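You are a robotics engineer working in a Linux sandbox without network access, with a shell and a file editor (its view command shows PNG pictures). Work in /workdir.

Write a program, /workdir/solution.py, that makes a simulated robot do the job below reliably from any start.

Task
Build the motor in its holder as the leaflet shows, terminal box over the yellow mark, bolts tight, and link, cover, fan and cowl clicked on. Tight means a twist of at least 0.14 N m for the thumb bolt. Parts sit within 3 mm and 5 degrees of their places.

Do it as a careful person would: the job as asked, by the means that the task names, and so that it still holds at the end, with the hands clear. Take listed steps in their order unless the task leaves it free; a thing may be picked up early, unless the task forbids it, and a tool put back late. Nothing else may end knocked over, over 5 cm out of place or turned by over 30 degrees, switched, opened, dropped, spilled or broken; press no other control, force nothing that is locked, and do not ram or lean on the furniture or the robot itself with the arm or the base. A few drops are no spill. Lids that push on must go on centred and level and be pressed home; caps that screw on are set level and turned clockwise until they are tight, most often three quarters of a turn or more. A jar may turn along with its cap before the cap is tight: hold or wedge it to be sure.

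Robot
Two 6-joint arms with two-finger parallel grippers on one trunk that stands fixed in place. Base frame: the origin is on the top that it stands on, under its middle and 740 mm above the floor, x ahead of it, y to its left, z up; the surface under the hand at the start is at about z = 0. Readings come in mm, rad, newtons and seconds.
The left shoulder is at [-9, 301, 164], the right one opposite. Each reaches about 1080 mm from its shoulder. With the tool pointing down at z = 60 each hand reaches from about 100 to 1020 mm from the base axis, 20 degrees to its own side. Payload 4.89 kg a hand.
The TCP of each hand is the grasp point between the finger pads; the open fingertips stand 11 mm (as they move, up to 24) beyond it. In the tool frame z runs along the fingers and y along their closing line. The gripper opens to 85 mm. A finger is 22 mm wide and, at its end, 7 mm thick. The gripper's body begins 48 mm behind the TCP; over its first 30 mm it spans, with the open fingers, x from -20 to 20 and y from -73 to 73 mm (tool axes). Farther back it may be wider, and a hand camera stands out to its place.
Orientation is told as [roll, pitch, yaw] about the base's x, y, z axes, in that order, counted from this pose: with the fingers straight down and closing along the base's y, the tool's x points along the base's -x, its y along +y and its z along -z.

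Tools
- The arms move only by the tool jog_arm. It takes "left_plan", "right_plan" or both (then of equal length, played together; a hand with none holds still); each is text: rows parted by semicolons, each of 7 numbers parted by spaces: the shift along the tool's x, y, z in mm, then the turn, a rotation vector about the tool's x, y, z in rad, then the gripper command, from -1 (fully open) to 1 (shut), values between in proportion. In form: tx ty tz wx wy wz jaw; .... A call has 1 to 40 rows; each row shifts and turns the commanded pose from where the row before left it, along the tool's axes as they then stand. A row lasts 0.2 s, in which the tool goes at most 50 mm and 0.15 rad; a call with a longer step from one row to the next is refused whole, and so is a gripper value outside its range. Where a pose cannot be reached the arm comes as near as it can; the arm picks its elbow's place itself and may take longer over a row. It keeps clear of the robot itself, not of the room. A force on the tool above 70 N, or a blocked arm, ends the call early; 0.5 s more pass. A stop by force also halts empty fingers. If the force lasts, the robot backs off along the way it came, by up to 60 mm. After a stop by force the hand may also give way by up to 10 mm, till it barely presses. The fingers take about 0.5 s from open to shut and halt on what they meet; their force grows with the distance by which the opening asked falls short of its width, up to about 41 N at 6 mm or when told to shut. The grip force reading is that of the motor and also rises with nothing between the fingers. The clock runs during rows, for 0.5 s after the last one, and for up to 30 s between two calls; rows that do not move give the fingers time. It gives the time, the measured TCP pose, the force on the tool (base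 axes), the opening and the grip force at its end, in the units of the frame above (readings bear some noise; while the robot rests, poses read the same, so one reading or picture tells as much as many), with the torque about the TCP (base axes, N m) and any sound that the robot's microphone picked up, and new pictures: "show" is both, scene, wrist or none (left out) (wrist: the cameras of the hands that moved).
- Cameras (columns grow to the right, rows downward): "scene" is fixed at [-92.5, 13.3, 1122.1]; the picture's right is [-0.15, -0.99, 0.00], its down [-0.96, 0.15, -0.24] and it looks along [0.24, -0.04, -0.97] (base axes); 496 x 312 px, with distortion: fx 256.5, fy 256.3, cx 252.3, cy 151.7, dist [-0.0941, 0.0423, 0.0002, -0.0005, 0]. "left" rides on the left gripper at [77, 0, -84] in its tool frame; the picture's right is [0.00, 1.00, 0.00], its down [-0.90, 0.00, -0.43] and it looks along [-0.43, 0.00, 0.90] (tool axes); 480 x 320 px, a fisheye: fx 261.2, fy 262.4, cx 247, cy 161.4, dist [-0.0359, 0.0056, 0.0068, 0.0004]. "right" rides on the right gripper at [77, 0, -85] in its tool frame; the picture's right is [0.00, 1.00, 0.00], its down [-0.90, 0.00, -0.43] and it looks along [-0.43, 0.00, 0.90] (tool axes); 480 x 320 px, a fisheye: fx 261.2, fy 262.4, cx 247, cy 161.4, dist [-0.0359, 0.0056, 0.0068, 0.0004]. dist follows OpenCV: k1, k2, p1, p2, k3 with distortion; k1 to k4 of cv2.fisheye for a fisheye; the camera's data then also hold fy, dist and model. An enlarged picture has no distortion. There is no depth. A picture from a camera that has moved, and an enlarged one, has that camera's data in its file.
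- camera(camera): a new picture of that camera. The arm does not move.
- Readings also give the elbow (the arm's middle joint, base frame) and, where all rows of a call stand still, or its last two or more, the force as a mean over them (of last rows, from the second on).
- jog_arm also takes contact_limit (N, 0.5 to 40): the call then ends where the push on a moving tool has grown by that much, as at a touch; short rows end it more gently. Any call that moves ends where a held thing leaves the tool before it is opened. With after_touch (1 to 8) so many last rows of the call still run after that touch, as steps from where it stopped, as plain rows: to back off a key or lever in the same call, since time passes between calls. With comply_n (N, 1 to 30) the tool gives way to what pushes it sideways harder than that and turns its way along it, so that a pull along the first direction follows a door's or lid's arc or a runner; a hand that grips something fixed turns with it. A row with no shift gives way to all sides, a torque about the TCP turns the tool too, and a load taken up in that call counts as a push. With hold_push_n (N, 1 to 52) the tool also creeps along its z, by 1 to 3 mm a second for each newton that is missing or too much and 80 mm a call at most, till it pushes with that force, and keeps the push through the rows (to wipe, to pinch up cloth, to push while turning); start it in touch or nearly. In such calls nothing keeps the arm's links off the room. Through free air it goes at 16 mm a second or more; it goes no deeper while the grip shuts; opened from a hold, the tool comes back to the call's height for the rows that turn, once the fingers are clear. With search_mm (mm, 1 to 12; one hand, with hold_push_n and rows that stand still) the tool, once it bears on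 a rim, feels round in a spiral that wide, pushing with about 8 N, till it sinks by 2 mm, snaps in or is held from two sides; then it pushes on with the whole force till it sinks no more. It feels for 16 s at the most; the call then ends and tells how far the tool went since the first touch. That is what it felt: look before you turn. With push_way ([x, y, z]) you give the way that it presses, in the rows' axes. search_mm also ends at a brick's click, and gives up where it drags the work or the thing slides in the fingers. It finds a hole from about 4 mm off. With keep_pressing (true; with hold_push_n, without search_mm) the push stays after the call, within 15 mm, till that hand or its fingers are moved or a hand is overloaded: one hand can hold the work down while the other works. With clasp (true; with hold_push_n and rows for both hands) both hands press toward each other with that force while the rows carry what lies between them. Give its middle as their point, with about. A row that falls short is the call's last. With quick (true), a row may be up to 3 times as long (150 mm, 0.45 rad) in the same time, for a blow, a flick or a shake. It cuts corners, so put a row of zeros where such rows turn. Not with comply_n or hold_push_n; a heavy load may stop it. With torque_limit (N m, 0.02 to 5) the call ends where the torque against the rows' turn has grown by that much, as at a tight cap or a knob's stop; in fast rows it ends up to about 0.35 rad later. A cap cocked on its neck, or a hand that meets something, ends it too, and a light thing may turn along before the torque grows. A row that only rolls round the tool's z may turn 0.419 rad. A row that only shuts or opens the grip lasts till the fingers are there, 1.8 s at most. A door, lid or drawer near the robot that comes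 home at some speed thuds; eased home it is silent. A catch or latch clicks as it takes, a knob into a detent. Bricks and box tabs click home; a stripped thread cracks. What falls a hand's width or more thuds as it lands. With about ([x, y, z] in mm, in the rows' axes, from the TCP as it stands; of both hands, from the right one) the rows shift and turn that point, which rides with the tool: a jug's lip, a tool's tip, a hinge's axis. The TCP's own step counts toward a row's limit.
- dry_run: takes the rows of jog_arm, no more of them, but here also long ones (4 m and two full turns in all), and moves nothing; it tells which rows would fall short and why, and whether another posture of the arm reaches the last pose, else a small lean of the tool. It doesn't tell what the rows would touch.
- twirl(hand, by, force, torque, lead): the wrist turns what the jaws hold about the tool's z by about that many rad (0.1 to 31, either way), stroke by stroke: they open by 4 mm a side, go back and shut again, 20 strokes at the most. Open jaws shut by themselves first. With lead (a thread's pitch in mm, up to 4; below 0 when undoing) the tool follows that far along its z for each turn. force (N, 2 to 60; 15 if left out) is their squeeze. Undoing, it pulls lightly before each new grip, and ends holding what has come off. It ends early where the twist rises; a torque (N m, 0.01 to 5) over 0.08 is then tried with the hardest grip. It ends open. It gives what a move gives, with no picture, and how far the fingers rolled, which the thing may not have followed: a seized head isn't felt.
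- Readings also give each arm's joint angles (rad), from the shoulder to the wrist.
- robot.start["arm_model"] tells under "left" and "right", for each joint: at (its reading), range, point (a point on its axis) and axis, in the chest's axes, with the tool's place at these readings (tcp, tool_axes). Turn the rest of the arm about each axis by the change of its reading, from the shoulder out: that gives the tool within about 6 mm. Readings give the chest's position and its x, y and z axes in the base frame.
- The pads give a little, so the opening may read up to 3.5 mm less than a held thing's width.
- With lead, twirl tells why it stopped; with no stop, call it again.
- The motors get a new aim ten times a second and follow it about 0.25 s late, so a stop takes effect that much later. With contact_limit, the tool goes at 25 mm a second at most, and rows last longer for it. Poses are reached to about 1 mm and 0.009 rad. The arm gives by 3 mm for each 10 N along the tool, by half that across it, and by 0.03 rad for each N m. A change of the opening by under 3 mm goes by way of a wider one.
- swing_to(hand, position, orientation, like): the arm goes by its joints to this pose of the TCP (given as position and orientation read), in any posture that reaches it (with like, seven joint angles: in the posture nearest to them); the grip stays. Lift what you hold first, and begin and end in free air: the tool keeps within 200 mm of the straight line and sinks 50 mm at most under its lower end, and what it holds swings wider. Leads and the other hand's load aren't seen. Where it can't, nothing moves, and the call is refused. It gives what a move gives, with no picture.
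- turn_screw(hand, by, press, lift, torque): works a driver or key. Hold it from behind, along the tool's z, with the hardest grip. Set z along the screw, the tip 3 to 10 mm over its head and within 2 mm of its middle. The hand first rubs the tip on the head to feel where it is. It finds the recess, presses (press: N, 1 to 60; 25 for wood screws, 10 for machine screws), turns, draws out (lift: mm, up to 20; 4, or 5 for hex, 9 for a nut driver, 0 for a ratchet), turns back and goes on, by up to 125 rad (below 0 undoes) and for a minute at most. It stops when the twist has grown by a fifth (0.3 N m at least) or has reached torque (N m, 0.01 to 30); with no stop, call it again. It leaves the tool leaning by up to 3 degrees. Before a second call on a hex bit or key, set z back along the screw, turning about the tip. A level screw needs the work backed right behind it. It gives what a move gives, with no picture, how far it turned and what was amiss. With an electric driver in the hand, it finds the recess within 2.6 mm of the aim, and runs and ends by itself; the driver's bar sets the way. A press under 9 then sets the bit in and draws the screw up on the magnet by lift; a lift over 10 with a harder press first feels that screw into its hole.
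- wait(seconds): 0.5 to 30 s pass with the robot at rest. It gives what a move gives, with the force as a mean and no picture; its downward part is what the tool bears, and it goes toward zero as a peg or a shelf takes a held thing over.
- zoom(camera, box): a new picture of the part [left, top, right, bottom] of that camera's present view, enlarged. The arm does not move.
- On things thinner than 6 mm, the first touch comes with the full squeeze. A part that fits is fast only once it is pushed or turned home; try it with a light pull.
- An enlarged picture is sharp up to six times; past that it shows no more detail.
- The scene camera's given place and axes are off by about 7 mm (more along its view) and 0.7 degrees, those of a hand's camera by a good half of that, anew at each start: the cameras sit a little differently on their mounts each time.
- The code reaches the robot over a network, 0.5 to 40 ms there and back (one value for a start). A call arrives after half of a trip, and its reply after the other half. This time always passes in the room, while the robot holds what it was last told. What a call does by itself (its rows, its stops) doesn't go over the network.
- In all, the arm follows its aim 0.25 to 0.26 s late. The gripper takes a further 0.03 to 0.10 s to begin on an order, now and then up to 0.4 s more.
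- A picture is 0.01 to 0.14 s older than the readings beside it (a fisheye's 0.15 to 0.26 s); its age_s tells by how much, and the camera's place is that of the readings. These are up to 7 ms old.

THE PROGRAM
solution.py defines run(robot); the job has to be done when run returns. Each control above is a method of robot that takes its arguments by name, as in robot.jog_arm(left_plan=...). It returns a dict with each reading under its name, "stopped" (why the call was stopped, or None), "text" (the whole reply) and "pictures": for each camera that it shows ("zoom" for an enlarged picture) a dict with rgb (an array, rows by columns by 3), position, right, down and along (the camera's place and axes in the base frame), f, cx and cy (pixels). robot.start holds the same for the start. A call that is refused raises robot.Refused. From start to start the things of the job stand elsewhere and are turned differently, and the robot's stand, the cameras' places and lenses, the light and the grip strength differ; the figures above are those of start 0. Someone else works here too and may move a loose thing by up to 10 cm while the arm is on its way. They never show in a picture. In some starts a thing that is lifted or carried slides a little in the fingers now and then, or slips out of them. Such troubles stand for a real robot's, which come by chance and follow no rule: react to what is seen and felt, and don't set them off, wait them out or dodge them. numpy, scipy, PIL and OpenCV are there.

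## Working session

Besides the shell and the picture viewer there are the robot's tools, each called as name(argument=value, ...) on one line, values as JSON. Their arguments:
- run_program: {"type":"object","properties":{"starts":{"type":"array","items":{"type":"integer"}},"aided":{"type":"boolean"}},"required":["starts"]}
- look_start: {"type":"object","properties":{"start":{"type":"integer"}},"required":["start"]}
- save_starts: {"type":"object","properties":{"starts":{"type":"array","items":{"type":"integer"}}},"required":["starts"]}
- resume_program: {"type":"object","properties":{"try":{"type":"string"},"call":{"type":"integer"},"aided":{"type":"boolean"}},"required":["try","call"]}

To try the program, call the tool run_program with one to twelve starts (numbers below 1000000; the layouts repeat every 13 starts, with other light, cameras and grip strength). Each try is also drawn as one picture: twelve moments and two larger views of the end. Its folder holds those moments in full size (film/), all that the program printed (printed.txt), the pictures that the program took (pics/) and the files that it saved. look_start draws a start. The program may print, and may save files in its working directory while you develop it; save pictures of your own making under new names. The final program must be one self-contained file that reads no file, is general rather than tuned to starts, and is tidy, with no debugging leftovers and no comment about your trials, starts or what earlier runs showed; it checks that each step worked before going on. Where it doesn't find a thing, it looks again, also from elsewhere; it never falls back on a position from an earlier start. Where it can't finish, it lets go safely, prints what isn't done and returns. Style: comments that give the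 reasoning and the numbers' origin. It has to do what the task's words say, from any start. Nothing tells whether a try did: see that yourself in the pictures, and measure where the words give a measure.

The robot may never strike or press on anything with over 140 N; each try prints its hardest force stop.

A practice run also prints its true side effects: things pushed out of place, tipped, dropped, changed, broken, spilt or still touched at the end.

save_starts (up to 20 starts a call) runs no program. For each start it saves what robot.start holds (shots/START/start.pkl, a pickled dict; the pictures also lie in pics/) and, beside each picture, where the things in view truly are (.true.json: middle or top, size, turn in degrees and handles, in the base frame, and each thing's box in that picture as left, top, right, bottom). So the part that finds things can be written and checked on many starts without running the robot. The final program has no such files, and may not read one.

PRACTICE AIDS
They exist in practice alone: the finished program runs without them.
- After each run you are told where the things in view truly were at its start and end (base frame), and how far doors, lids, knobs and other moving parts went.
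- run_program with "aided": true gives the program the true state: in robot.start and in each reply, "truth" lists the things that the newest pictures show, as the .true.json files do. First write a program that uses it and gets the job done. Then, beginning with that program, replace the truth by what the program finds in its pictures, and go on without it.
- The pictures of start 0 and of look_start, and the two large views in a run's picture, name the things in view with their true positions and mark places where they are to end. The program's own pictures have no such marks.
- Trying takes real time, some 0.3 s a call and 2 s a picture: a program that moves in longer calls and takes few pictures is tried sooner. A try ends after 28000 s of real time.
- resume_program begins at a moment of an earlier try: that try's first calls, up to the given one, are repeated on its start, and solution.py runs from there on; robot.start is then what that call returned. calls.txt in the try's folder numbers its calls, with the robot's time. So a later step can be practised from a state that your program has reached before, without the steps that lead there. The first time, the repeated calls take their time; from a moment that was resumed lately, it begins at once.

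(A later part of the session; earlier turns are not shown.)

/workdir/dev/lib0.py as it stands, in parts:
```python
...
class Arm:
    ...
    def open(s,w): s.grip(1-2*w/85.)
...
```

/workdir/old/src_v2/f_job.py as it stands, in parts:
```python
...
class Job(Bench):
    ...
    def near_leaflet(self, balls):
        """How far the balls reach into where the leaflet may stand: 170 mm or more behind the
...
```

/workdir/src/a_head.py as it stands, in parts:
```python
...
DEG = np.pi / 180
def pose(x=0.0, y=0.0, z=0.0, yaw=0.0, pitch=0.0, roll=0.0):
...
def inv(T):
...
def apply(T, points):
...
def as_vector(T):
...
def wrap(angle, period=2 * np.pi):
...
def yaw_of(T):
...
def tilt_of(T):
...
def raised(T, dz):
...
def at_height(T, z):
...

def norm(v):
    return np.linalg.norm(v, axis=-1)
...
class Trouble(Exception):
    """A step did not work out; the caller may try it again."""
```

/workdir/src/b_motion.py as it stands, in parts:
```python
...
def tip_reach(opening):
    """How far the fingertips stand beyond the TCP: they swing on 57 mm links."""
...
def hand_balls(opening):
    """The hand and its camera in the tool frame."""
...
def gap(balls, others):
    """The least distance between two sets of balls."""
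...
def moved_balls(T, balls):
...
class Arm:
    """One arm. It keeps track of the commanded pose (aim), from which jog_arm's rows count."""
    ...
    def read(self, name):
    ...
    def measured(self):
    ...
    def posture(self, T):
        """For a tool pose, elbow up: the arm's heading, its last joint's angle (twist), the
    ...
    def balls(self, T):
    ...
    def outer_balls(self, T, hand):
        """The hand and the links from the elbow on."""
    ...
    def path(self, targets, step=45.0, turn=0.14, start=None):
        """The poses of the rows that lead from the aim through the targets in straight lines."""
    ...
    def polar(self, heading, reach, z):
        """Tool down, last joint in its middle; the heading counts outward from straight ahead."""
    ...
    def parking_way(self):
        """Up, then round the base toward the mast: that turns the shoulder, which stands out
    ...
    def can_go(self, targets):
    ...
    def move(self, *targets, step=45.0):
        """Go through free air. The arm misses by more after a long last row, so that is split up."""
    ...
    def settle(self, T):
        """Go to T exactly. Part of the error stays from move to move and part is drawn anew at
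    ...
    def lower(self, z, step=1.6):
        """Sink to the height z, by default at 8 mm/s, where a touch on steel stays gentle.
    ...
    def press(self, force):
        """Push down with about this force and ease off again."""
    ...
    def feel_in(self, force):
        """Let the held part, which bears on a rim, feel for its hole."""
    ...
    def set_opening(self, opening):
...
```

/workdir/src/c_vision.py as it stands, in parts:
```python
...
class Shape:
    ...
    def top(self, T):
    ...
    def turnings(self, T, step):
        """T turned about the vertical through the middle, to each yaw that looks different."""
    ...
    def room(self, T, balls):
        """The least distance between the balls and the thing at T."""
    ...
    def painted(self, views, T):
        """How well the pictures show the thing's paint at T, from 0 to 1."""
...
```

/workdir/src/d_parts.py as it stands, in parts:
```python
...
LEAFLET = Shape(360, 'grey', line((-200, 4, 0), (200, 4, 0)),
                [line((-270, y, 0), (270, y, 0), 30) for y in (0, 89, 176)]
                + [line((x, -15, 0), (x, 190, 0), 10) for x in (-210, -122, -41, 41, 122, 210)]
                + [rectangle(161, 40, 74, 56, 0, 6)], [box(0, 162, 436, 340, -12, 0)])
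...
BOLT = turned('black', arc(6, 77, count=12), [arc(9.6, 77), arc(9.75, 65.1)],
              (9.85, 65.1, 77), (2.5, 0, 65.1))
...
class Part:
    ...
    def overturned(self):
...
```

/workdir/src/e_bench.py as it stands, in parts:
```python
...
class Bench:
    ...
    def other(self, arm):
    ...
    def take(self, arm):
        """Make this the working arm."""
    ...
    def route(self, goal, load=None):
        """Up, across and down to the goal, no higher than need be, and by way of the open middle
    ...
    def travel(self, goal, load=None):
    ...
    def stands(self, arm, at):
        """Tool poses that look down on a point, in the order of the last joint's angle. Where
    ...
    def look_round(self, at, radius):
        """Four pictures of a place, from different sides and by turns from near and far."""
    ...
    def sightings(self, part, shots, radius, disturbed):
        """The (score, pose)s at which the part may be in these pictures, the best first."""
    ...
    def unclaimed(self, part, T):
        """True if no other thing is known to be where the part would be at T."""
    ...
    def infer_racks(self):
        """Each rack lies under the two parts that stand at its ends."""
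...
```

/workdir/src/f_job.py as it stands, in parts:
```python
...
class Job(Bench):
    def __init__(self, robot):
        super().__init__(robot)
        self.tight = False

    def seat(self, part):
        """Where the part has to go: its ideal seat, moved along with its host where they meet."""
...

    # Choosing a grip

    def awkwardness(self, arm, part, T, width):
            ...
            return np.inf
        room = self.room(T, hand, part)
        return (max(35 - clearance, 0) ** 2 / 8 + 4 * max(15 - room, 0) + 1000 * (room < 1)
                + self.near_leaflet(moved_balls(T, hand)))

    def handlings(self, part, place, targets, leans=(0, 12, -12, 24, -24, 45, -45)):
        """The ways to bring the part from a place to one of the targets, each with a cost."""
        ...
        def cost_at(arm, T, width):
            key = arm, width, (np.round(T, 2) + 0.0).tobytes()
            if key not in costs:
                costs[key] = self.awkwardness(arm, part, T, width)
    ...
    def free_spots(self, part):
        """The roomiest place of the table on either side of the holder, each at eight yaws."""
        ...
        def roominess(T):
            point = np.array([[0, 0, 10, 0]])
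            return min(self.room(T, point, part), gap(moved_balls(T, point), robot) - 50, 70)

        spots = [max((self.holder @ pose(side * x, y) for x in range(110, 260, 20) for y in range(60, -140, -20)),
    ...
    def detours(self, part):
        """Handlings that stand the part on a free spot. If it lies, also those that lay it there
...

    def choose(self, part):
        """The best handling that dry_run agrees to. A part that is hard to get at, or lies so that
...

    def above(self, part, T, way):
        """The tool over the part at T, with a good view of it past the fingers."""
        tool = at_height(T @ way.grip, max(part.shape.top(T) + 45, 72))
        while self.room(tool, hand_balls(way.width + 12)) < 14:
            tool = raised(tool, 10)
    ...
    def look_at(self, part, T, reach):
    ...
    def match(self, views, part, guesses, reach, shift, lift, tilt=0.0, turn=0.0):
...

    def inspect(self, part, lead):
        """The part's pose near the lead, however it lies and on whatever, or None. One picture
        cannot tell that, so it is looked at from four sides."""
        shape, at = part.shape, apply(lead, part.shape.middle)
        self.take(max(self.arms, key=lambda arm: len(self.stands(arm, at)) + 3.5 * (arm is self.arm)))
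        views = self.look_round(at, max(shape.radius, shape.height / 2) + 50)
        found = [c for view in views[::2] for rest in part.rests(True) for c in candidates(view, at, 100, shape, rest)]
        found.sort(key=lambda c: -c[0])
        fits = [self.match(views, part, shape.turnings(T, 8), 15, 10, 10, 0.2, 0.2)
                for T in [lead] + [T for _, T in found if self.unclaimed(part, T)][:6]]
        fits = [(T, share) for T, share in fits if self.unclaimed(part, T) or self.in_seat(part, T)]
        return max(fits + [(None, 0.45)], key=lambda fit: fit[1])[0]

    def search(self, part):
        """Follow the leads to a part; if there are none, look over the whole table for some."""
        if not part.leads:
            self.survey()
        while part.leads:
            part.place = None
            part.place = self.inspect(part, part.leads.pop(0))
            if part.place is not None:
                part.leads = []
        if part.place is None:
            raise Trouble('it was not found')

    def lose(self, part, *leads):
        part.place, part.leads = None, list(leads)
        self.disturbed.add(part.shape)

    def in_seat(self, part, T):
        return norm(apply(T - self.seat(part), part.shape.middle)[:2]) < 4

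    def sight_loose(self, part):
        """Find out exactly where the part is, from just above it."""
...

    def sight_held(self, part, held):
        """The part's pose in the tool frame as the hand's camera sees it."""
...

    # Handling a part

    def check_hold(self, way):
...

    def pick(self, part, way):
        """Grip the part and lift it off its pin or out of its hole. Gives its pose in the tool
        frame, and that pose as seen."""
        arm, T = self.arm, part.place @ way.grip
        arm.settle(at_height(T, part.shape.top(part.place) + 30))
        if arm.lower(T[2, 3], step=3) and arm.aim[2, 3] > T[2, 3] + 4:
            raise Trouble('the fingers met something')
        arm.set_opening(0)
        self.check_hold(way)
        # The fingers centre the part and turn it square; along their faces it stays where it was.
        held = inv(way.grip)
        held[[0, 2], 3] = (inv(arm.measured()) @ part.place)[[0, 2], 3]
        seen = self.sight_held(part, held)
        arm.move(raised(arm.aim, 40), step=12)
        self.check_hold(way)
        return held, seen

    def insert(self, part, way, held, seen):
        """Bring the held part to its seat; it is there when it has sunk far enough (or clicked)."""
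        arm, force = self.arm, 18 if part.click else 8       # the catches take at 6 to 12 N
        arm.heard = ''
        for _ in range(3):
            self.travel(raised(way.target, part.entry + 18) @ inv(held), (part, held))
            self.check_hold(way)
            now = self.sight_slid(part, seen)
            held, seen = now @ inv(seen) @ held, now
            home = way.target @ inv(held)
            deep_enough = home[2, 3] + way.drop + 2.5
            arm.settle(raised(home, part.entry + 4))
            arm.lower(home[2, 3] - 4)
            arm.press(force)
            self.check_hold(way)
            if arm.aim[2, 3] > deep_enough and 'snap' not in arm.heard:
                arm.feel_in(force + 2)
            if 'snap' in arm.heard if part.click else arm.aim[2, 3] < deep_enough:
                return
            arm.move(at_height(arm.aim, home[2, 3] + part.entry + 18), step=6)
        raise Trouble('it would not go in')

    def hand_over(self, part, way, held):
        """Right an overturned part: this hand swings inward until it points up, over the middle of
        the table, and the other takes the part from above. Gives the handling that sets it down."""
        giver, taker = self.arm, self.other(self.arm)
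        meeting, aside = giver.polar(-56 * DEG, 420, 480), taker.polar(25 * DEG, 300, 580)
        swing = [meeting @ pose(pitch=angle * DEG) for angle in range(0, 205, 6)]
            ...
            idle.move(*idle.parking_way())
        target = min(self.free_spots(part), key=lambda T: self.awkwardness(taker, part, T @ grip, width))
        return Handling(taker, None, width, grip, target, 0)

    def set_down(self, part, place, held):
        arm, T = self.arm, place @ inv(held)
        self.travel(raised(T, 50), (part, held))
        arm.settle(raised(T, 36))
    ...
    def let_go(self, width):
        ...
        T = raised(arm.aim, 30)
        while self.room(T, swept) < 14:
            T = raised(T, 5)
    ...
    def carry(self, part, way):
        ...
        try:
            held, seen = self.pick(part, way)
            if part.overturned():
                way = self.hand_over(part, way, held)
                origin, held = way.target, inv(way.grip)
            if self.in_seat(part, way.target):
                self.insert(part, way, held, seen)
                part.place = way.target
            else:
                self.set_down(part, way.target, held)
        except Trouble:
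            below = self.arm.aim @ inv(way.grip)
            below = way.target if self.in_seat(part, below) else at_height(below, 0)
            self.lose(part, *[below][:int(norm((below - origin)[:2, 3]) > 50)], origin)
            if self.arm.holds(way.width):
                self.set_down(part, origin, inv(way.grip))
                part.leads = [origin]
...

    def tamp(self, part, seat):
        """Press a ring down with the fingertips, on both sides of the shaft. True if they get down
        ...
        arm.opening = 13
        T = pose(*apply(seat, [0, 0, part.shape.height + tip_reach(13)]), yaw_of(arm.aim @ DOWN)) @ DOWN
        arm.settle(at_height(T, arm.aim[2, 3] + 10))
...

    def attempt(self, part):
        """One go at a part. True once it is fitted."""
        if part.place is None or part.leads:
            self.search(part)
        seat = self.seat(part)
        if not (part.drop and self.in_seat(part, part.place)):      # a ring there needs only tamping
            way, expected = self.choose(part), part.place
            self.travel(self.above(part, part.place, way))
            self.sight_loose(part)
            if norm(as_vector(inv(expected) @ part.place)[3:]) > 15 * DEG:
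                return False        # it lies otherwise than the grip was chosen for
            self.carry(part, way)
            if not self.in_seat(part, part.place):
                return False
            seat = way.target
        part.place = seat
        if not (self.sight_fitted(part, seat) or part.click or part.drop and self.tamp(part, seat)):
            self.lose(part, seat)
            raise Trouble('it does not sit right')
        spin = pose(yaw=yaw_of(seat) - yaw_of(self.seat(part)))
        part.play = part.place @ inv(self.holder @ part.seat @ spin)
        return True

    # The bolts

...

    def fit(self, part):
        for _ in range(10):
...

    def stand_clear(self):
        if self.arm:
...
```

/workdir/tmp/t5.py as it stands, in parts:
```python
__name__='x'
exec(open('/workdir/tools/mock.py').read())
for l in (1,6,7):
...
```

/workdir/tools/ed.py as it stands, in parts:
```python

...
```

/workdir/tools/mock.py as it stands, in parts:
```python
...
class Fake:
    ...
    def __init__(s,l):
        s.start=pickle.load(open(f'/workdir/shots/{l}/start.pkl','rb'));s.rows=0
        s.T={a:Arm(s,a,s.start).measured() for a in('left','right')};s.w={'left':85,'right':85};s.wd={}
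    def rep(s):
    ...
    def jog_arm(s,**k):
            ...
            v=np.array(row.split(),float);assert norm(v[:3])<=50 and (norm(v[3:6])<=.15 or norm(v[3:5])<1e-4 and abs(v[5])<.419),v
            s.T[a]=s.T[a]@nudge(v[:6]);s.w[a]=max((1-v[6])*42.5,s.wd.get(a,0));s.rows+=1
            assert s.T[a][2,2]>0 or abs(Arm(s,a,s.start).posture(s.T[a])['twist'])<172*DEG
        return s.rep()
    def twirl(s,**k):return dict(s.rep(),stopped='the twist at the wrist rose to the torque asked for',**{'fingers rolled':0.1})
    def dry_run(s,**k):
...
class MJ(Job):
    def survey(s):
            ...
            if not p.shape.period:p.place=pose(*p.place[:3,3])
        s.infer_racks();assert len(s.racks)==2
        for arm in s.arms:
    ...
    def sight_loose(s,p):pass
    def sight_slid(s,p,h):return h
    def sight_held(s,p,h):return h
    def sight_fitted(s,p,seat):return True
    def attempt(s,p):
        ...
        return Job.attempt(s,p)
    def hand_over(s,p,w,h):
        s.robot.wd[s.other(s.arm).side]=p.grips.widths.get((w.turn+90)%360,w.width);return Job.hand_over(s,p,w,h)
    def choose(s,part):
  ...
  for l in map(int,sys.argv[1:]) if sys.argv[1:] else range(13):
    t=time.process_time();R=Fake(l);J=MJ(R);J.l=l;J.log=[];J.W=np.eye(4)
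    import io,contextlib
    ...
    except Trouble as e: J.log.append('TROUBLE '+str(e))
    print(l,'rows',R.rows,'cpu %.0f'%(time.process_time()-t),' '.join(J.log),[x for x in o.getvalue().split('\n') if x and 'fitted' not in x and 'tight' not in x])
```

```bash
cd /workdir && python - <<'E'
exec(open('tools/ed.py').read())
sub('a_head.py','''    """A step did not work out; the caller may try it again."""
''','''    """A step did not work out; the caller may try it again."""


class Jam(Trouble):
    """A part would not go into its seat."""
''')
J='f_job.py'
sub(J,'''        self.tight = False

''','''        self.held = None        # the pose of the part in the hand, in the tool frame
        self.tight = False

''','''    # Choosing a grip
''','''    def off_seat(self, part, T):
        """How far the part at T is from its seat: sideways, upward, and its turn from the nearest
        of the ways round that look alike."""
        seat, period = self.seat(part), part.shape.period * DEG
        offset = apply(T - seat, part.shape.middle)
        return norm(offset[:2]), offset[2], period and wrap(yaw_of(T) - yaw_of(seat), period)

    def in_seat(self, part, T):
        """True if it is in or over its seat, however well."""
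        aside, high, _ = self.off_seat(part, T)
        return aside < 4 and high > -3

    def is_home(self, part, T):
        """Within the task's 3 mm and 5 degrees by a margin; the bolts need the ears within 2 degrees."""
        aside, high, turn = self.off_seat(part, T)
        return aside < 2.5 and abs(high) < 1.5 and tilt_of(T) < 2.5 * DEG and abs(turn) < 1.7 * DEG

    # Choosing a grip
''','''        room = self.room(T, hand, part)
        return (max(35 - clearance, 0) ** 2 / 8 + 4 * max(15 - room, 0) + 1000 * (room < 1)
                + self.near_leaflet(moved_balls(T, hand)))
''','''        room = min(self.room(arm.outer_balls(raised(T, dz), hand), part) for dz in (0, 50))
        if room < -2:
            return np.inf
        return max(35 - clearance, 0) ** 2 / 8 + 4 * max(15 - room, 0) + 1000 * (room < 1)
''','''            key = arm, width, (np.round(T, 2) + 0.0).tobytes()
''','''            key = arm, width, fingerprint(T)
''','''            point = np.array([[0, 0, 10, 0]])
            return min(self.room(T, point, part), gap(moved_balls(T, point), robot) - 50, 70)
''','''            point = np.array([[*T[:2, 3], 10, 0]])
            return min(self.room(point, part, 70), gap(point, robot) - 50)
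''','''        while self.room(tool, hand_balls(way.width + 12)) < 14:''','''        while self.room(moved_balls(tool, hand_balls(way.width + 12))) < 14:''',
'''        while self.room(T, swept) < 14:''','''        while self.room(moved_balls(T, swept)) < 14:''',
'''    def in_seat(self, part, T):
        return norm(apply(T - self.seat(part), part.shape.middle)[:2]) < 4

''','')
sub('a_head.py','''def norm(v):''','''def fingerprint(T):
    return (np.round(T, 2) + 0.0).tobytes()      # adding 0.0 turns -0.0 into 0.0


def norm(v):''')
between(J,'    def choose(self','    def above(','''    def options(self, part):
        """The handlings, the best first. A part that is hard to get at, or lies so that no grip suits
        its seat, takes a detour. An overturned one has only to be picked up."""
        seat, spins = self.seat(part), range(0, 360, part.shape.period or 30)
        targets = [part.place] if part.overturned() else [seat @ pose(yaw=spin * DEG) for spin in spins]
        ways = self.handlings(part, part.place, targets)
        yield from (way for cost, way in sorted(ways, key=lambda way: way[0]) if cost < 200)
        if not part.overturned():
            ways += self.detours(part)
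        yield from (way for _, way in sorted(ways, key=lambda way: way[0]))

    def can_reach(self, part, T, way):
        self.take(way.arm)
        way.arm.opening = way.width + 12
        try:
            return way.arm.can_go(self.route(self.above(part, T, way)) + [T @ way.grip])
        except Trouble:
            return False

    def choose(self, part):
        """The best handling that dry_run agrees to."""
        barred = set()
        for way in self.options(part):
            ends = {(way.arm, fingerprint(T @ way.grip)): T for T in (part.place, way.target)}
            if barred.isdisjoint(ends):
                barred.update(key for key, T in ends.items() if not self.can_reach(part, T, way))
            if barred.isdisjoint(ends):
                part.tried.append((way.arm, way.turn))
                return way
        raise Trouble('neither hand can get at it')

''')
between(J,'    def inspect(self','    def lose(','''    def inspect(self, part, lead):
        """The part's pose near the lead, however it lies and on whatever, or None. One picture
        cannot tell that, so it is looked at from four sides."""
        shape, at = part.shape, apply(lead, part.shape.middle)
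        self.take(max(self.arms, key=lambda arm: len(self.stands(arm, at)) * (1.6 if arm is self.arm else 1)))
        views = self.look_round(at, max(shape.radius, shape.height / 2) + 50)
        found = self.sightings(part, [(view, at) for view in views[::2]], 100, True)
        fits = [self.match(views, part, shape.turnings(T, 8), 15, 10, 10, 0.2, 0.2)
                for T in [lead] + [T for _, T in found if self.unclaimed(part, T)][:6]]
        fits = [(T, share) for T, share in fits
                if shape.painted(views, T) > 0.25 and (self.unclaimed(part, T) or self.in_seat(part, T))]
        return max(fits + [(None, 0.45)], key=lambda fit: fit[1])[0]

    def search(self, part):
        """Follow the leads to a part; if there are none, look over the whole table for some.
        That does not show a part that has fallen onto the motor, so its seat is the last lead."""
        if not part.leads:
            self.survey()
            if part.shape in self.disturbed:
                part.leads.append(self.seat(part))
        while part.leads:
            part.place = None
            part.place = self.inspect(part, part.leads.pop(0))
            if part.place is not None:
                part.leads = []
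        if part.place is None:
            raise Trouble('it was not found')

''')
between(J,'    def sight_held(self','    # Handling a part','''    def sight_slid(self, part, held, before):
        """The part's pose in the tool frame now, given a picture of it held as it was picked up.
        Both pictures get the same fit, so its errors cancel. Mostly a part slides up or down, or
        rolls between the pads. One camera tells other moves less well, so they have to fit better."""
        now, width = self.look_at(part, self.arm.measured() @ held, 8), self.arm.width()
        pads = now.tool @ pose(z=tip_reach(width) - 8)
        turns = range(-6, 7, 3) if part.shape.period and width > 50 else [0]

        def fit(shift, pitches, handicap):
            freedom = shift, 4, 0.03 * any(pitches), 0.08 * any(turns)
            T, first = self.match([before], part, [before.tool @ held], 1, *freedom)
            unmoved = now.tool @ inv(before.tool) @ T
            guesses = [raised(pads @ pose(pitch=pitch * DEG) @ inv(pads) @ unmoved, dz) @ pose(yaw=turn * DEG)
                       for pitch in pitches for turn in turns for dz in range(-10, 7, 2)]
            T, share = self.match([now], part, guesses, 1 + 2 * shift, *freedom)
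            return first - share + handicap, inv(now.tool) @ T @ inv(unmoved) @ now.tool @ held

        answers = [fit(0.3, [0], 0), (0.45, held)]
        if answers[0][0] > 0.2:     # light and background alone cost up to 0.15 of the share
            answers.append(fit(width / 20, range(-9, 10, 3), 0.17))
        return min(answers, key=lambda answer: answer[0])[1]

    def sight_fitted(self, part):
        """True if the part that was let go in its seat shows there. One picture tells height poorly,
        so that is taken as it was felt. Only a ring, which was dropped, is checked for it: its four
        circles tell it to 0.5 mm."""
        view = self.look_at(part, part.place, 8)
        if part.drop:
            T, share = self.match([view], part, [raised(part.place, dz) for dz in (0, 3, 6, 10)], 6, 3, 3, 0.1)
        else:
            T, share = self.match([view], part, part.shape.turnings(part.place, 3), 3, 2, 0, 0.02, 0.03)
        home = share > 0.5 and self.is_home(part, T)
        if home:
            part.place = T
        return home

''')
between(J,'    def pick(self','    def hand_over','''    def pick(self, part, way):
        """Grip the part and lift it off its pin or out of its hole. Gives a picture of it as gripped."""
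        arm, T = self.arm, part.place @ way.grip
        self.held = inv(way.grip)
        arm.settle(at_height(T, part.shape.top(part.place) + 30))
        if arm.lower(T[2, 3], step=3) and arm.aim[2, 3] > T[2, 3] + 4:
            raise Trouble('the fingers met something')
        arm.set_opening(0)
        self.check_hold(way)
        # The fingers centre the part and turn it square; along their faces it stays where it was.
        self.held[[0, 2], 3] = (inv(arm.measured()) @ part.place)[[0, 2], 3]
        view = self.look_at(part, part.place, 8)
        arm.move(raised(arm.aim, 40), step=12)
        self.check_hold(way)
        return view

    def insert(self, part, way, picture):
        """Bring the held part to its seat. It is in when it has clicked or, if it has no catch,
        when it has sunk far enough and not beside its hole."""
        arm, picked, force = self.arm, self.held, 18 if part.click else 8       # the catches take at 6 to 12 N

        def is_in():
            aside, high, _ = self.off_seat(part, arm.measured() @ self.held)
            return 'snap' in arm.heard if part.click else aside < 4 and high < way.drop + 2.5

        arm.heard = ''
        for _ in range(3):
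            self.travel(raised(way.target, part.entry + 18) @ inv(self.held), (part, self.held))
            self.check_hold(way)
            self.held = self.sight_slid(part, picked, picture)
            home = way.target @ inv(self.held)
            arm.settle(raised(home, part.entry + 4))
            arm.lower(home[2, 3] - 4)
            self.check_hold(way)
            arm.press(force)
            if not is_in():
                arm.feel_in(force + 2)
            if is_in():
                return
            arm.move(at_height(arm.aim, home[2, 3] + part.entry + 18), step=6)
        raise Jam('it would not go in')

''')
sub(J,'def hand_over(self, part, way, held):','def hand_over(self, part, way):',
'        giver, taker = self.arm, self.other(self.arm)\n','        giver, taker, held = self.arm, self.other(self.arm), self.held\n',
'''        target = min(self.free_spots(part), key''','''        self.held = inv(grip)
        target = min(self.free_spots(part), key''',
'''    def set_down(self, part, place, held):
        arm, T = self.arm, place @ inv(held)
        self.travel(raised(T, 50), (part, held))''','''    def set_down(self, part, place):
        arm, T = self.arm, place @ inv(self.held)
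        self.travel(raised(T, 50), (part, self.held))''',
'''            held, seen = self.pick(part, way)
            if part.overturned():
                way = self.hand_over(part, way, held)
                origin, held = way.target, inv(way.grip)
            if self.in_seat(part, way.target):
                self.insert(part, way, held, seen)
                part.place = way.target
            else:
                self.set_down(part, way.target, held)
''','''            picture = self.pick(part, way)
            if part.overturned():
                way = self.hand_over(part, way)
                origin = way.target
            if self.in_seat(part, way.target):
                self.insert(part, way, picture)
                part.place = way.target
            else:
                self.set_down(part, way.target)
''','''            below = self.arm.aim @ inv(way.grip)
''','''            below = self.arm.aim @ self.held
''','self.set_down(part, origin, inv(way.grip))','self.set_down(part, origin)',
'    def tamp(self, part, seat):','    def tamp(self, part):','apply(seat, [0, 0, part.shape.height + tip_reach(13)])','apply(part.place, [0, 0, part.shape.height + tip_reach(13)])')
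between(J,'    def attempt(self','    # The bolts','''    def attempt(self, part):
        """One go at a part. True once it is fitted."""
        if part.place is None or part.leads:
            self.search(part)
        if self.is_home(part, part.place) and not part.click:
            return True
        if part.drop and self.in_seat(part, part.place):        # a ring there needs only tamping
            part.place = self.seat(part)
        else:
            way, expected = self.choose(part), part.place
            self.travel(self.above(part, part.place, way))
            self.sight_loose(part)
            if norm(as_vector(inv(expected) @ part.place)[3:]) > 15 * DEG:
                return False        # it lies otherwise than the grip was chosen for
            self.carry(part, way)
            if not self.in_seat(part, part.place):
                return False
        if not (self.sight_fitted(part) or part.click or part.drop and self.tamp(part)):
            self.lose(part, part.place)
            raise Trouble('it does not sit right')
        return True

''')
between(J,'    def fit(self, part)','    def stand_clear','''    def advance(self, part):
        """Have a go at a part. If it jams on the part fitted just before, that one is checked anew."""
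        part.goes += 1
        if part.goes > 10:
            raise Trouble('the %s could not be fitted' % part.name)
        try:
            if self.attempt(part):
                spin = yaw_of(part.place) - yaw_of(self.seat(part)) - self.off_seat(part, part.place)[2]
                part.play = part.place @ inv(self.holder @ part.seat @ pose(yaw=spin))
                print('%s: fitted' % part.name)
        except (Trouble, self.robot.Refused) as trouble:
            print('%s: %s' % (part.name, trouble))
            if isinstance(trouble, Jam) and part.host is self.parts[self.parts.index(part) - 1]:
                part.host.play = None
                self.lose(part.host, part.host.place)

    def build(self):
        bolts = [p for p in self.parts if p.shape is BOLT]
        while loose := [p for p in self.parts if p.play is None]:
            if not self.tight and bolts[-1] not in loose:
                self.fasten(bolts)
                print('bolts: tight')
            self.advance(loose[0])

''')
# mock
sub('/workdir/tools/mock.py',"        s.infer_racks();assert","        s.leaflet=([tpose(t)@pose(0,-94,4,roll=55*DEG) for t in truth0(s.l) if t['name']=='leaflet']+[s.holder@pose(-106,178,4,3*DEG,roll=55*DEG)])[0]\n        s.infer_racks();assert",
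"    def sight_slid(s,p,h):return h\n    def sight_held(s,p,h):return h\n    def sight_fitted(s,p,seat):return True","    def sight_slid(s,p,h,b):return h\n    def sight_fitted(s,p):return True",
"def hand_over(s,p,w,h):","def hand_over(s,p,w):","Job.hand_over(s,p,w,h)","Job.hand_over(s,p,w)",
"s.rows+=1\n","s.rows+=1\n            if s.J.leaflet is not None:\n                A=Arm(s,a,s.start);P=A.posture(s.T[a]);s.lf=min(s.lf,(LEAFLET.room(s.J.leaflet,A.outer_balls(s.T[a],hand_balls(s.w[a]))),round(s.T[a][2,3])))\n",
"s.rows=0\n","s.rows=0;s.lf=(999,0)\n","J=MJ(R);","J=R.J=MJ(R);","print(l,'rows',R.rows,","print(l,'rows',R.rows,'leaf %.0f@%d'%R.lf,")
E
export OMP_NUM_THREADS=1 OPENBLAS_NUM_THREADS=1; timeout 500 python tools/mock.py 0 1 2 3 4 5 6 > tmp/m0.txt 2>&1 & timeout 500 python tools/mock.py 7 8 9 10 11 12 > tmp/m1.txt 2>&1; wait; cat tmp/m0.txt tmp/m1.txt
```

```text
0 rows 1750 leaf 78@39 cpu 14 4/10 4/10 shiL:0/14 beaR:23/15 staR:0/0 linR*:55/0 linR:0/29 covR:0/22 rotR:0/37 sleR:20/56 beaR:33/37 shiR:0/24 bolR:0/9 bolR:0/9 fanL:0/21 cowL:0/7 []
1 rows 1672 leaf 85@47 cpu 12 4/10 4/10 shiL:0/14 beaR:23/15 staR:0/0 linR:0/29 covR:0/22 rotR:0/37 sleR:20/56 beaR:33/37 shiR:6/24 bolR:0/9 bolR:0/9 fanL:0/21 cowL:2/7 []
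2 rows 1742 leaf 87@39 cpu 13 4/10 4/10 shiL:0/14 beaL:47/15 staL:0/0 linR*:86/0 linR:0/29 covR:0/22 rotR:0/37 sleR:20/56 beaR:33/37 shiR^12:3/12 bolR:0/9 bolR:0/9 fanL:0/21 cowL:0/7 []
3 rows 1658 leaf 73@92 cpu 12 4/10 4/10 shiL:9/14 beaR:23/15 staR:0/0 linR:20/29 covR:0/22 rotR:0/37 sleR:20/56 beaR:33/37 shiL:0/24 bolL:0/9 bolL:0/9 fanL:0/21 cowL:0/7 []
4 rows 1649 leaf 71@92 cpu 12 4/10 4/10 shiL:13/14 beaR:23/15 staR:0/0 linR^12:0/32 covR:23/22 rotR:0/37 sleR:20/56 beaR:33/37 shiR^12:0/12 bolR:0/9 bolR:0/9 fanR:0/21 cowL:19/7 []
5 rows 1750 leaf 47@47 cpu 12 4/10 4/10 shiL:0/14 beaR:23/15 staR:0/0 linL:5/29 covR:30/22 rotR:0/37 sleR:20/56 beaR:33/37 shiL:0/24 bolL:0/9 bolL:0/9 fanL:0/21 cowL^12:13/2 []
6 rows 1745 leaf 68@92 cpu 11 4/10 4/10 shiL^12:0/11 beaR:28/15 staR:0/0 linR:0/29 covR*:101/0 covR:0/22 rotR:0/37 sleR:20/56 beaR:33/37 shiR^12:0/12 bolR:0/9 bolR:0/9 fanL:0/21 cowL:0/7 []
7 rows 1727 leaf 68@92 cpu 12 4/10 4/10 shiR:26/14 beaR:55/15 staR:0/0 linR:26/29 covR*:82/0 covR:0/22 rotR:0/37 sleR:20/56 beaR:33/37 shiR:0/24 bolR:0/9 bolR:0/9 fanR:0/21 cowL:0/7 []
8 rows 1649 leaf 72@359 cpu 12 4/10 4/10 shiR:0/14 beaR:23/15 staR:0/0 linR:102/29 covR:0/22 rotR:0/37 sleR:20/56 beaR:33/37 shiR:0/24 bolR:0/9 bolR:0/9 fanR:0/21 cowL:0/7 []
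9 rows 1678 leaf 56@92 cpu 11 4/10 4/10 shiL:0/14 beaR:23/15 staR:0/0 linR:0/29 covR:0/22 rotR:0/37 sleR:20/56 beaR:33/37 shiR:5/24 bolR:0/9 bolR:0/9 fanR:0/21 cowL:25/7 []
10 rows 1659 leaf 90@47 cpu 12 4/10 4/10 shiL:0/14 beaR:23/15 staR:0/0 linR^12:0/32 covR:0/22 rotR:0/37 sleR:20/56 beaR:33/37 shiR:9/24 bolR:0/9 bolR:0/9 fanL:0/21 cowL:67/7 []
11 rows 1742 leaf 30@39 cpu 12 4/10 4/10 shiL:0/14 beaL:23/15 staL:9/0 linL:33/29 covL:0/22 rotL:1/37 sleL^12:26/53 beaL:73/37 shiR:0/24 bolL:0/9 bolR:0/9 fanR:0/21 cowR:0/7 []
12 rows 1664 leaf 72@39 cpu 12 4/10 4/10 shiL:0/14 beaL:23/15 staL:0/0 linR:45/29 covR:0/22 rotR:0/37 sleR:20/56 beaR:33/37 shiR:0/24 bolR:0/9 bolR:0/9 fanL:0/21 cowL:0/7 []
```

```bash
cd /workdir && export OMP_NUM_THREADS=1 OPENBLAS_NUM_THREADS=1; REST=-1 timeout 500 python tools/mock.py 12 5 7 > tmp/m0.txt 2>&1 & REST=1 timeout 500 python tools/mock.py 11 8 0 > tmp/m1.txt 2>&1; wait; cat tmp/m0.txt tmp/m1.txt; cat > tmp/t.py <<'E'
exec(open('/workdir/tools/mock.py').read().split("REST=int")[0])
R=Fake(0);J=R.J=MJ(R)
giver,taker=J.arms
meeting=giver.polar(-56*DEG,420,480);print(meeting[:3,3])
sw=[meeting@pose(pitch=a*DEG) for a in range(0,205,12)]
for T in sw[::3]: print(giver.posture(T)['lower'][[16,21,-1],:3].round().tolist(), round(giver.posture(T)['heading']/DEG))
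hand=hand_balls(85)
for h,r in ((25,300),(0,300),(-30,250),(-30,200),(-50,250)):
    aside=taker.polar(h*DEG,r,580);B=taker.balls(aside)
    giver.aim=meeting
    print(h,r,'swing %.0f'%min(gap(giver.balls(T),B) for T in sw),'park %.0f'%min(gap(giver.balls(T),B) for T in giver.path(giver.parking_way())),'taker heading at meeting',round(taker.posture(raised(meeting,0))['heading']/DEG))
E
python tmp/t.py
```

```text
12 rows 3907 leaf 50@28 cpu 14 4/10 4/10 shiL*^180:0/0 shiR:0/14 beaR:0/15 staR*^180:0/0 staL:0/0 linR*^180:9/6 linL:0/29 covR*^180:0/0 covL:0/22 rotL*^90:37/0 rotL^45:0/30 sleL^45:7/49 beaL:0/31 shiR*^180:0/0 shiL:0/24 bolL*^90:30/0 bolR^45:0/0 bolL^45:52/0 fanL*^180:0/0 fanR:0/21 cowL*^180:0/0 cowR:0/7 ['first bolt: neither hand can get at it']
5 rows 3836 leaf 20@28 cpu 14 4/10 4/10 shiL*^180:1/0 shiR:0/14 beaR:0/15 staR*^180:0/0 staL:0/0 linL*^180:6/2 linR:0/29 covR*^180:0/0 covL:0/22 rotL*^90:52/0 rotL^45:0/30 sleL^45:0/49 beaL:0/31 shiL*^180:0/0 shiR:0/24 bolL*^90:1064/0 bolR^45:0/0 bolL*^90:49/0 bolL^45:0/0 fanL*^180:7/3 fanR:0/21 cowL*^168:11/10 cowR:0/7 ['first bolt: neither hand can get at it']
7 rows 3980 leaf 89@359 cpu 12 4/10 4/10 shiL*^168:0/0 shiR:0/14 beaR:0/15 staR*^180:0/0 staL:0/0 linR*^180:0/0 linL:0/29 covR*^180:104/97 covL:0/22 rotL*^90:22/0 rotL^45:0/30 sleR*^90:0/0 sleL^45:0/49 beaR:0/31 shiR*^180:0/0 shiL:0/24 bolL*^90:41/0 bolL^45:0/0 bolR^45:0/0 fanR*^180:0/0 fanL:0/21 cowL*^180:0/0 cowR:0/7 ['rotor: neither hand can get at it', 'rotor: neither hand can get at it', 'rotor: neither hand can get at it']
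11 rows 3694 leaf 13@27 cpu 18 4/10 4/10 shiL*^180:0/0 shiR:0/14 beaR:0/15 staR*^180:1/0 staL:0/0 linL*^90:42/0 linL*^45:0/0 linR:0/29 covL*^45:45/0 covL:0/22 rotL*^90:119/0 rotR^45:0/30 sleR:0/56 beaR:0/31 shiR*^180:0/0 shiL:0/24 bolR*^90:1078/0 bolL^45:0/0 bolR*^90:69/0 bolR^45:0/7 fanR*^180:0/0 fanL:0/21 cowR*^90:24/0 cowL^45:0/1 ['second bolt: neither hand can get at it', 'second bolt: neither hand can get at it', 'second bolt: neither hand can get at it', 'second bolt: neither hand can get at it']
Traceback (most recent call last):
  File "/workdir/tools/mock.py", line 63, in <module>
    with contextlib.redirect_stdout(o):J.build()
                                       ~~~~~~~^^
  File "/workdir/src/f_job.py", line 496, in build
    self.advance(loose[0])
    ~~~~~~~~~~~~^^^^^^^^^^
  File "/workdir/src/f_job.py", line 480, in advance
    if self.attempt(part):
       ~~~~~~~~~~~~^^^^^^
  File "/workdir/tools/mock.py", line 50, in attempt
    return Job.attempt(s,p)
           ~~~~~~~~~~~^^^^^
  File "/workdir/src/f_job.py", line 383, in attempt
    self.search(part)
    ~~~~~~~~~~~^^^^^^
  File "/workdir/src/f_job.py", line 184, in search
    part.place = self.inspect(part, part.leads.pop(0))
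                 ~~~~~~~~~~~~^^^^^^^^^^^^^^^^^^^^^^^^^
  File "/workdir/src/f_job.py", line 168, in inspect
    found = self.sightings(part, [(view, at) for view in views[::2]], 100, True)
  File "/workdir/src/e_bench.py", line 170, in sightings
    for score, T in candidates(view, middle, radius, part.shape, rest)
                    ~~~~~~~~~~^^^^^^^^^^^^^^^^^^^^^^^^^^^^^^^^^^^^^^^^
  File "/workdir/src/c_vision.py", line 342, in candidates
    edges = mean(apply(T, level[:, :3]), np.round(normals / 15) % 12 * 15)
  File "/workdir/src/c_vision.py", line 332, in mean
    return sum(layer(3 * round(z / 3), what)[i:i + n, j:j + n]
           ~~~^^^^^^^^^^^^^^^^^^^^^^^^^^^^^^^^^^^^^^^^^^^^^^^^
  File "/workdir/src/c_vision.py", line 332, in <genexpr>
    return sum(layer(3 * round(z / 3), what)[i:i + n, j:j + n]
               ~~~~~^^^^^^^^^^^^^^^^^^^^^^^^
  File "/workdir/src/c_vision.py", line 324, in layer
    image, tensor, seen = plan(z)
                          ~~~~^^^
  File "/workdir/src/c_vision.py", line 316, in plan
    uv = view.project(np.dstack([grid, np.full((n, n), z)]))
         ^^^^^^^^^^^^
AttributeError: 'NoneType' object has no attribute 'project'
[183.77   3.13 480.  ]
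[[239.0, -155.0, 722.0], [128.0, -80.0, 722.0], [184.0, 3.0, 722.0]] 56
[[329.0, -21.0, 735.0], [218.0, 54.0, 735.0], [263.0, 121.0, 676.0]] 56
[[406.0, 93.0, 650.0], [295.0, 168.0, 650.0], [312.0, 194.0, 555.0]] 56
[[441.0, 145.0, 500.0], [330.0, 220.0, 500.0], [312.0, 194.0, 405.0]] 56
[[420.0, 113.0, 343.0], [309.0, 188.0, 343.0], [263.0, 121.0, 284.0]] 56
[[351.0, 11.0, 238.0], [240.0, 86.0, 238.0], [184.0, 3.0, 238.0]] 56
25 300 swing 111 park 197 taker heading at meeting -56
0 300 swing -6 park 239 taker heading at meeting -56
-30 250 swing -12 park 94 taker heading at meeting -56
-30 200 swing 37 park 122 taker heading at meeting -56
-50 250 swing 44 park 86 taker heading at meeting -56
```

```bash
cd /workdir && ls && ls src dev tools && wc -l src/*.py dev/*.py && cat dev/hooks.py dev/dbg.py
```

```text
dev
old
pics
runs
shots
solution.py
src
start0
tmp
tools
dev:
dbg.py
e1.py
e2.py
e3.py
e4.py
e5.py
e6.py
e7.py
e7a.py
e7b.py
e8.py
e9.py
flip.py
hooks.py
lib0.py
quiet.py

src:
a_head.py
b_motion.py
c_vision.py
d_parts.py
e_bench.py
f_job.py

tools:
common.py
ed.py
fitrep.py
geo.py
ins.py
mkslid.py
mock.py
mont.py
moves.py
o.sh
refit.py
show.py
slides.py
slrep.py
under.py
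    85 src/a_head.py
   226 src/b_motion.py
   349 src/c_vision.py
   178 src/d_parts.py
   230 src/e_bench.py
   511 src/f_job.py
    34 dev/dbg.py
    18 dev/e1.py
    13 dev/e2.py
    20 dev/e3.py
    23 dev/e4.py
    26 dev/e5.py
    49 dev/e6.py
    76 dev/e7.py
     7 dev/e7a.py
     4 dev/e7b.py
    17 dev/e8.py
    14 dev/e9.py
    31 dev/flip.py
    37 dev/hooks.py
    71 dev/lib0.py
     5 dev/quiet.py
  2024 total

# ---- development only: log every fit ----
_locate=locate
_fits=None
def locate(views,shape,guesses,reach,spread,others=()):
    global _fits
    t=_time.process_time()
    T,share=_locate(views,shape,guesses,reach,spread,others)
    nm=lambda s:[k for k,v in globals().items() if v is s][0]
    f=_sys._getframe(1);job=f.f_locals['self'];part=f.f_locals.get('part');g=f.f_back if part else f
    why=g.f_code.co_name if g.f_code.co_name[0]!='<' else g.f_back.f_code.co_name
    _fits=_fits or open('fits.pkl','wb')
    _pickle.dump(dict(n=views[0].n,ns=[v.n for v in views],why=why,part=part and part.name,shape=nm(shape),guesses=guesses,reach=reach,spread=spread,others=[(nm(s),P) for s,P in others],T=T,share=share,mount=views[0].mount,holder=job.holder),_fits);_fits.flush()
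    print('  FIT #%d'%views[0].n,why,nm(shape),'share %.2f'%share,'mid',apply(T,shape.middle).round(1),'tilt %.1f yaw %.0f'%(tilt_of(T)/DEG,yaw_of(T)/DEG),'d',apply(T-guesses[0],shape.middle).round(1),'cpu %.1f'%(_time.process_time()-t))
    return T,share
_look=Bench.look
def _l(s,*a):
    v=_look(s,*a);v.n=s.robot.n;return v
Bench.look=_l
_cal=Bench.calibrate
def _c(s):
    _cal(s);print('  CAL',s.arm.side,as_vector(inv(MOUNT)@s.arm.mount)*[1,1,1,57.3,57.3,57.3],s.holder[:2,3],yaw_of(s.holder)/DEG)
Bench.calibrate=_c
_as=Bench.assign
def _a(s,loose,found):
    _as(s,loose,found);print('  ASSIGN',' '.join('%s%s%s'%(p.name.split()[-1],None if p.place is None else apply(p.place,p.shape.middle).round().astype(int).tolist(),'?'*len(p.leads)) for p in loose).replace(', ',','))
Bench.assign=_a
_in=Job.inspect
def _i(s,part,lead):
    T=_in(s,part,lead);tr=[(t['centre'],t['tilt']) for t in s.robot.truth if part.name.split()[-1] in t['name'].split()[-1] and (t['name']==part.name or 'shield' not in t['name'])]
    print('  INSPECT',part.name,'lead',apply(lead,part.shape.middle).round(),'->',T is not None and (apply(T,part.shape.middle).round(1).tolist(),round(tilt_of(T)/DEG)),'true',tr);return T
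Job.inspect=_i
_ch=Job.choose
def _c2(s,part):
    t=_time.process_time();w=_ch(s,part);g=w.grip
    print('  CHOOSE',part.name,s.arm.side,w.turn,'' if s.in_seat(part,w.target) else 'RELOCATE','lean %.0f'%(tilt_of(g@DOWN)/DEG),'drop %.1f'%w.drop,'cost %.0f %.0f'%(s.awkwardness(s.arm,part,part.place@g,w.width),s.awkwardness(s.arm,part,raised(w.target,w.drop+5)@g,w.width)),'cpu %.1f'%(_time.process_time()-t));return w
Job.choose=_c2

# ---- development only ----
import sys as _sys, pickle as _pickle, time as _time
class _Rec:
    def __init__(s,robot):
        s._r=robot;s.start=robot.start;s.Refused=robot.Refused;s.n=0;s.f=open('log.pkl','wb');s.truth={}
        s._t(robot.start)
    def _t(s,r):
        if 'truth' in r: s.truth=r['truth']
    def __getattr__(s,name):
        def f(**k):
            r=getattr(s._r,name)(**k);s.n+=1;s._t(r)
            q=dict(r)
            if q.get('pictures'):
                q['pictures']={c:dict(p,rgb=cv2.imencode('.png',np.asarray(p['rgb'],np.uint8))[1]) for c,p in q['pictures'].items()}
            _pickle.dump((s.n,name,k,q),s.f);s.f.flush()
            side=k.get('hand') or ('left' if 'left_plan' in k else 'right')
            if side+'_position' in r:
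                ex=' | '.join(l[:150] for l in r['text'].split('\n') if not l.startswith(('left_','right_','chest','clock','pictures','left joints','right joints','force stops')))
                print('   #%d %.0fs %s %s'%(s.n,r['clock'],name[:5],side[0]),r[side+'_position'],r[side+'_orientation'],'F',r.get(side+'_mean force',r[side+'_force']),'T',r[side+'_ft_torque'],'w',r[side+'_grip_width'],r[side+'_gripper_force'],{a:b for a,b in k.items() if 'plan' not in a} or '',ex)
            else: print('   #%d %s'%(s.n,name),k if name!='dry_run' else r['text'][:150])
            return r
        return f
_run=run
def run(robot):
    real=_sys.stdout
    _sys.stdout=open("out.txt","w",buffering=1)
    np.set_printoptions(precision=2,suppress=True,linewidth=200)
    t=_time.time()
    try: _run(_Rec(robot))
    finally:
        print('real time %.0f cpu %.0f'%(_time.time()-t,_time.process_time()))
        _sys.stdout=real
        print(''.join([l for l in open('out.txt') if not l.startswith(' ')][-6:])[-700:])
```

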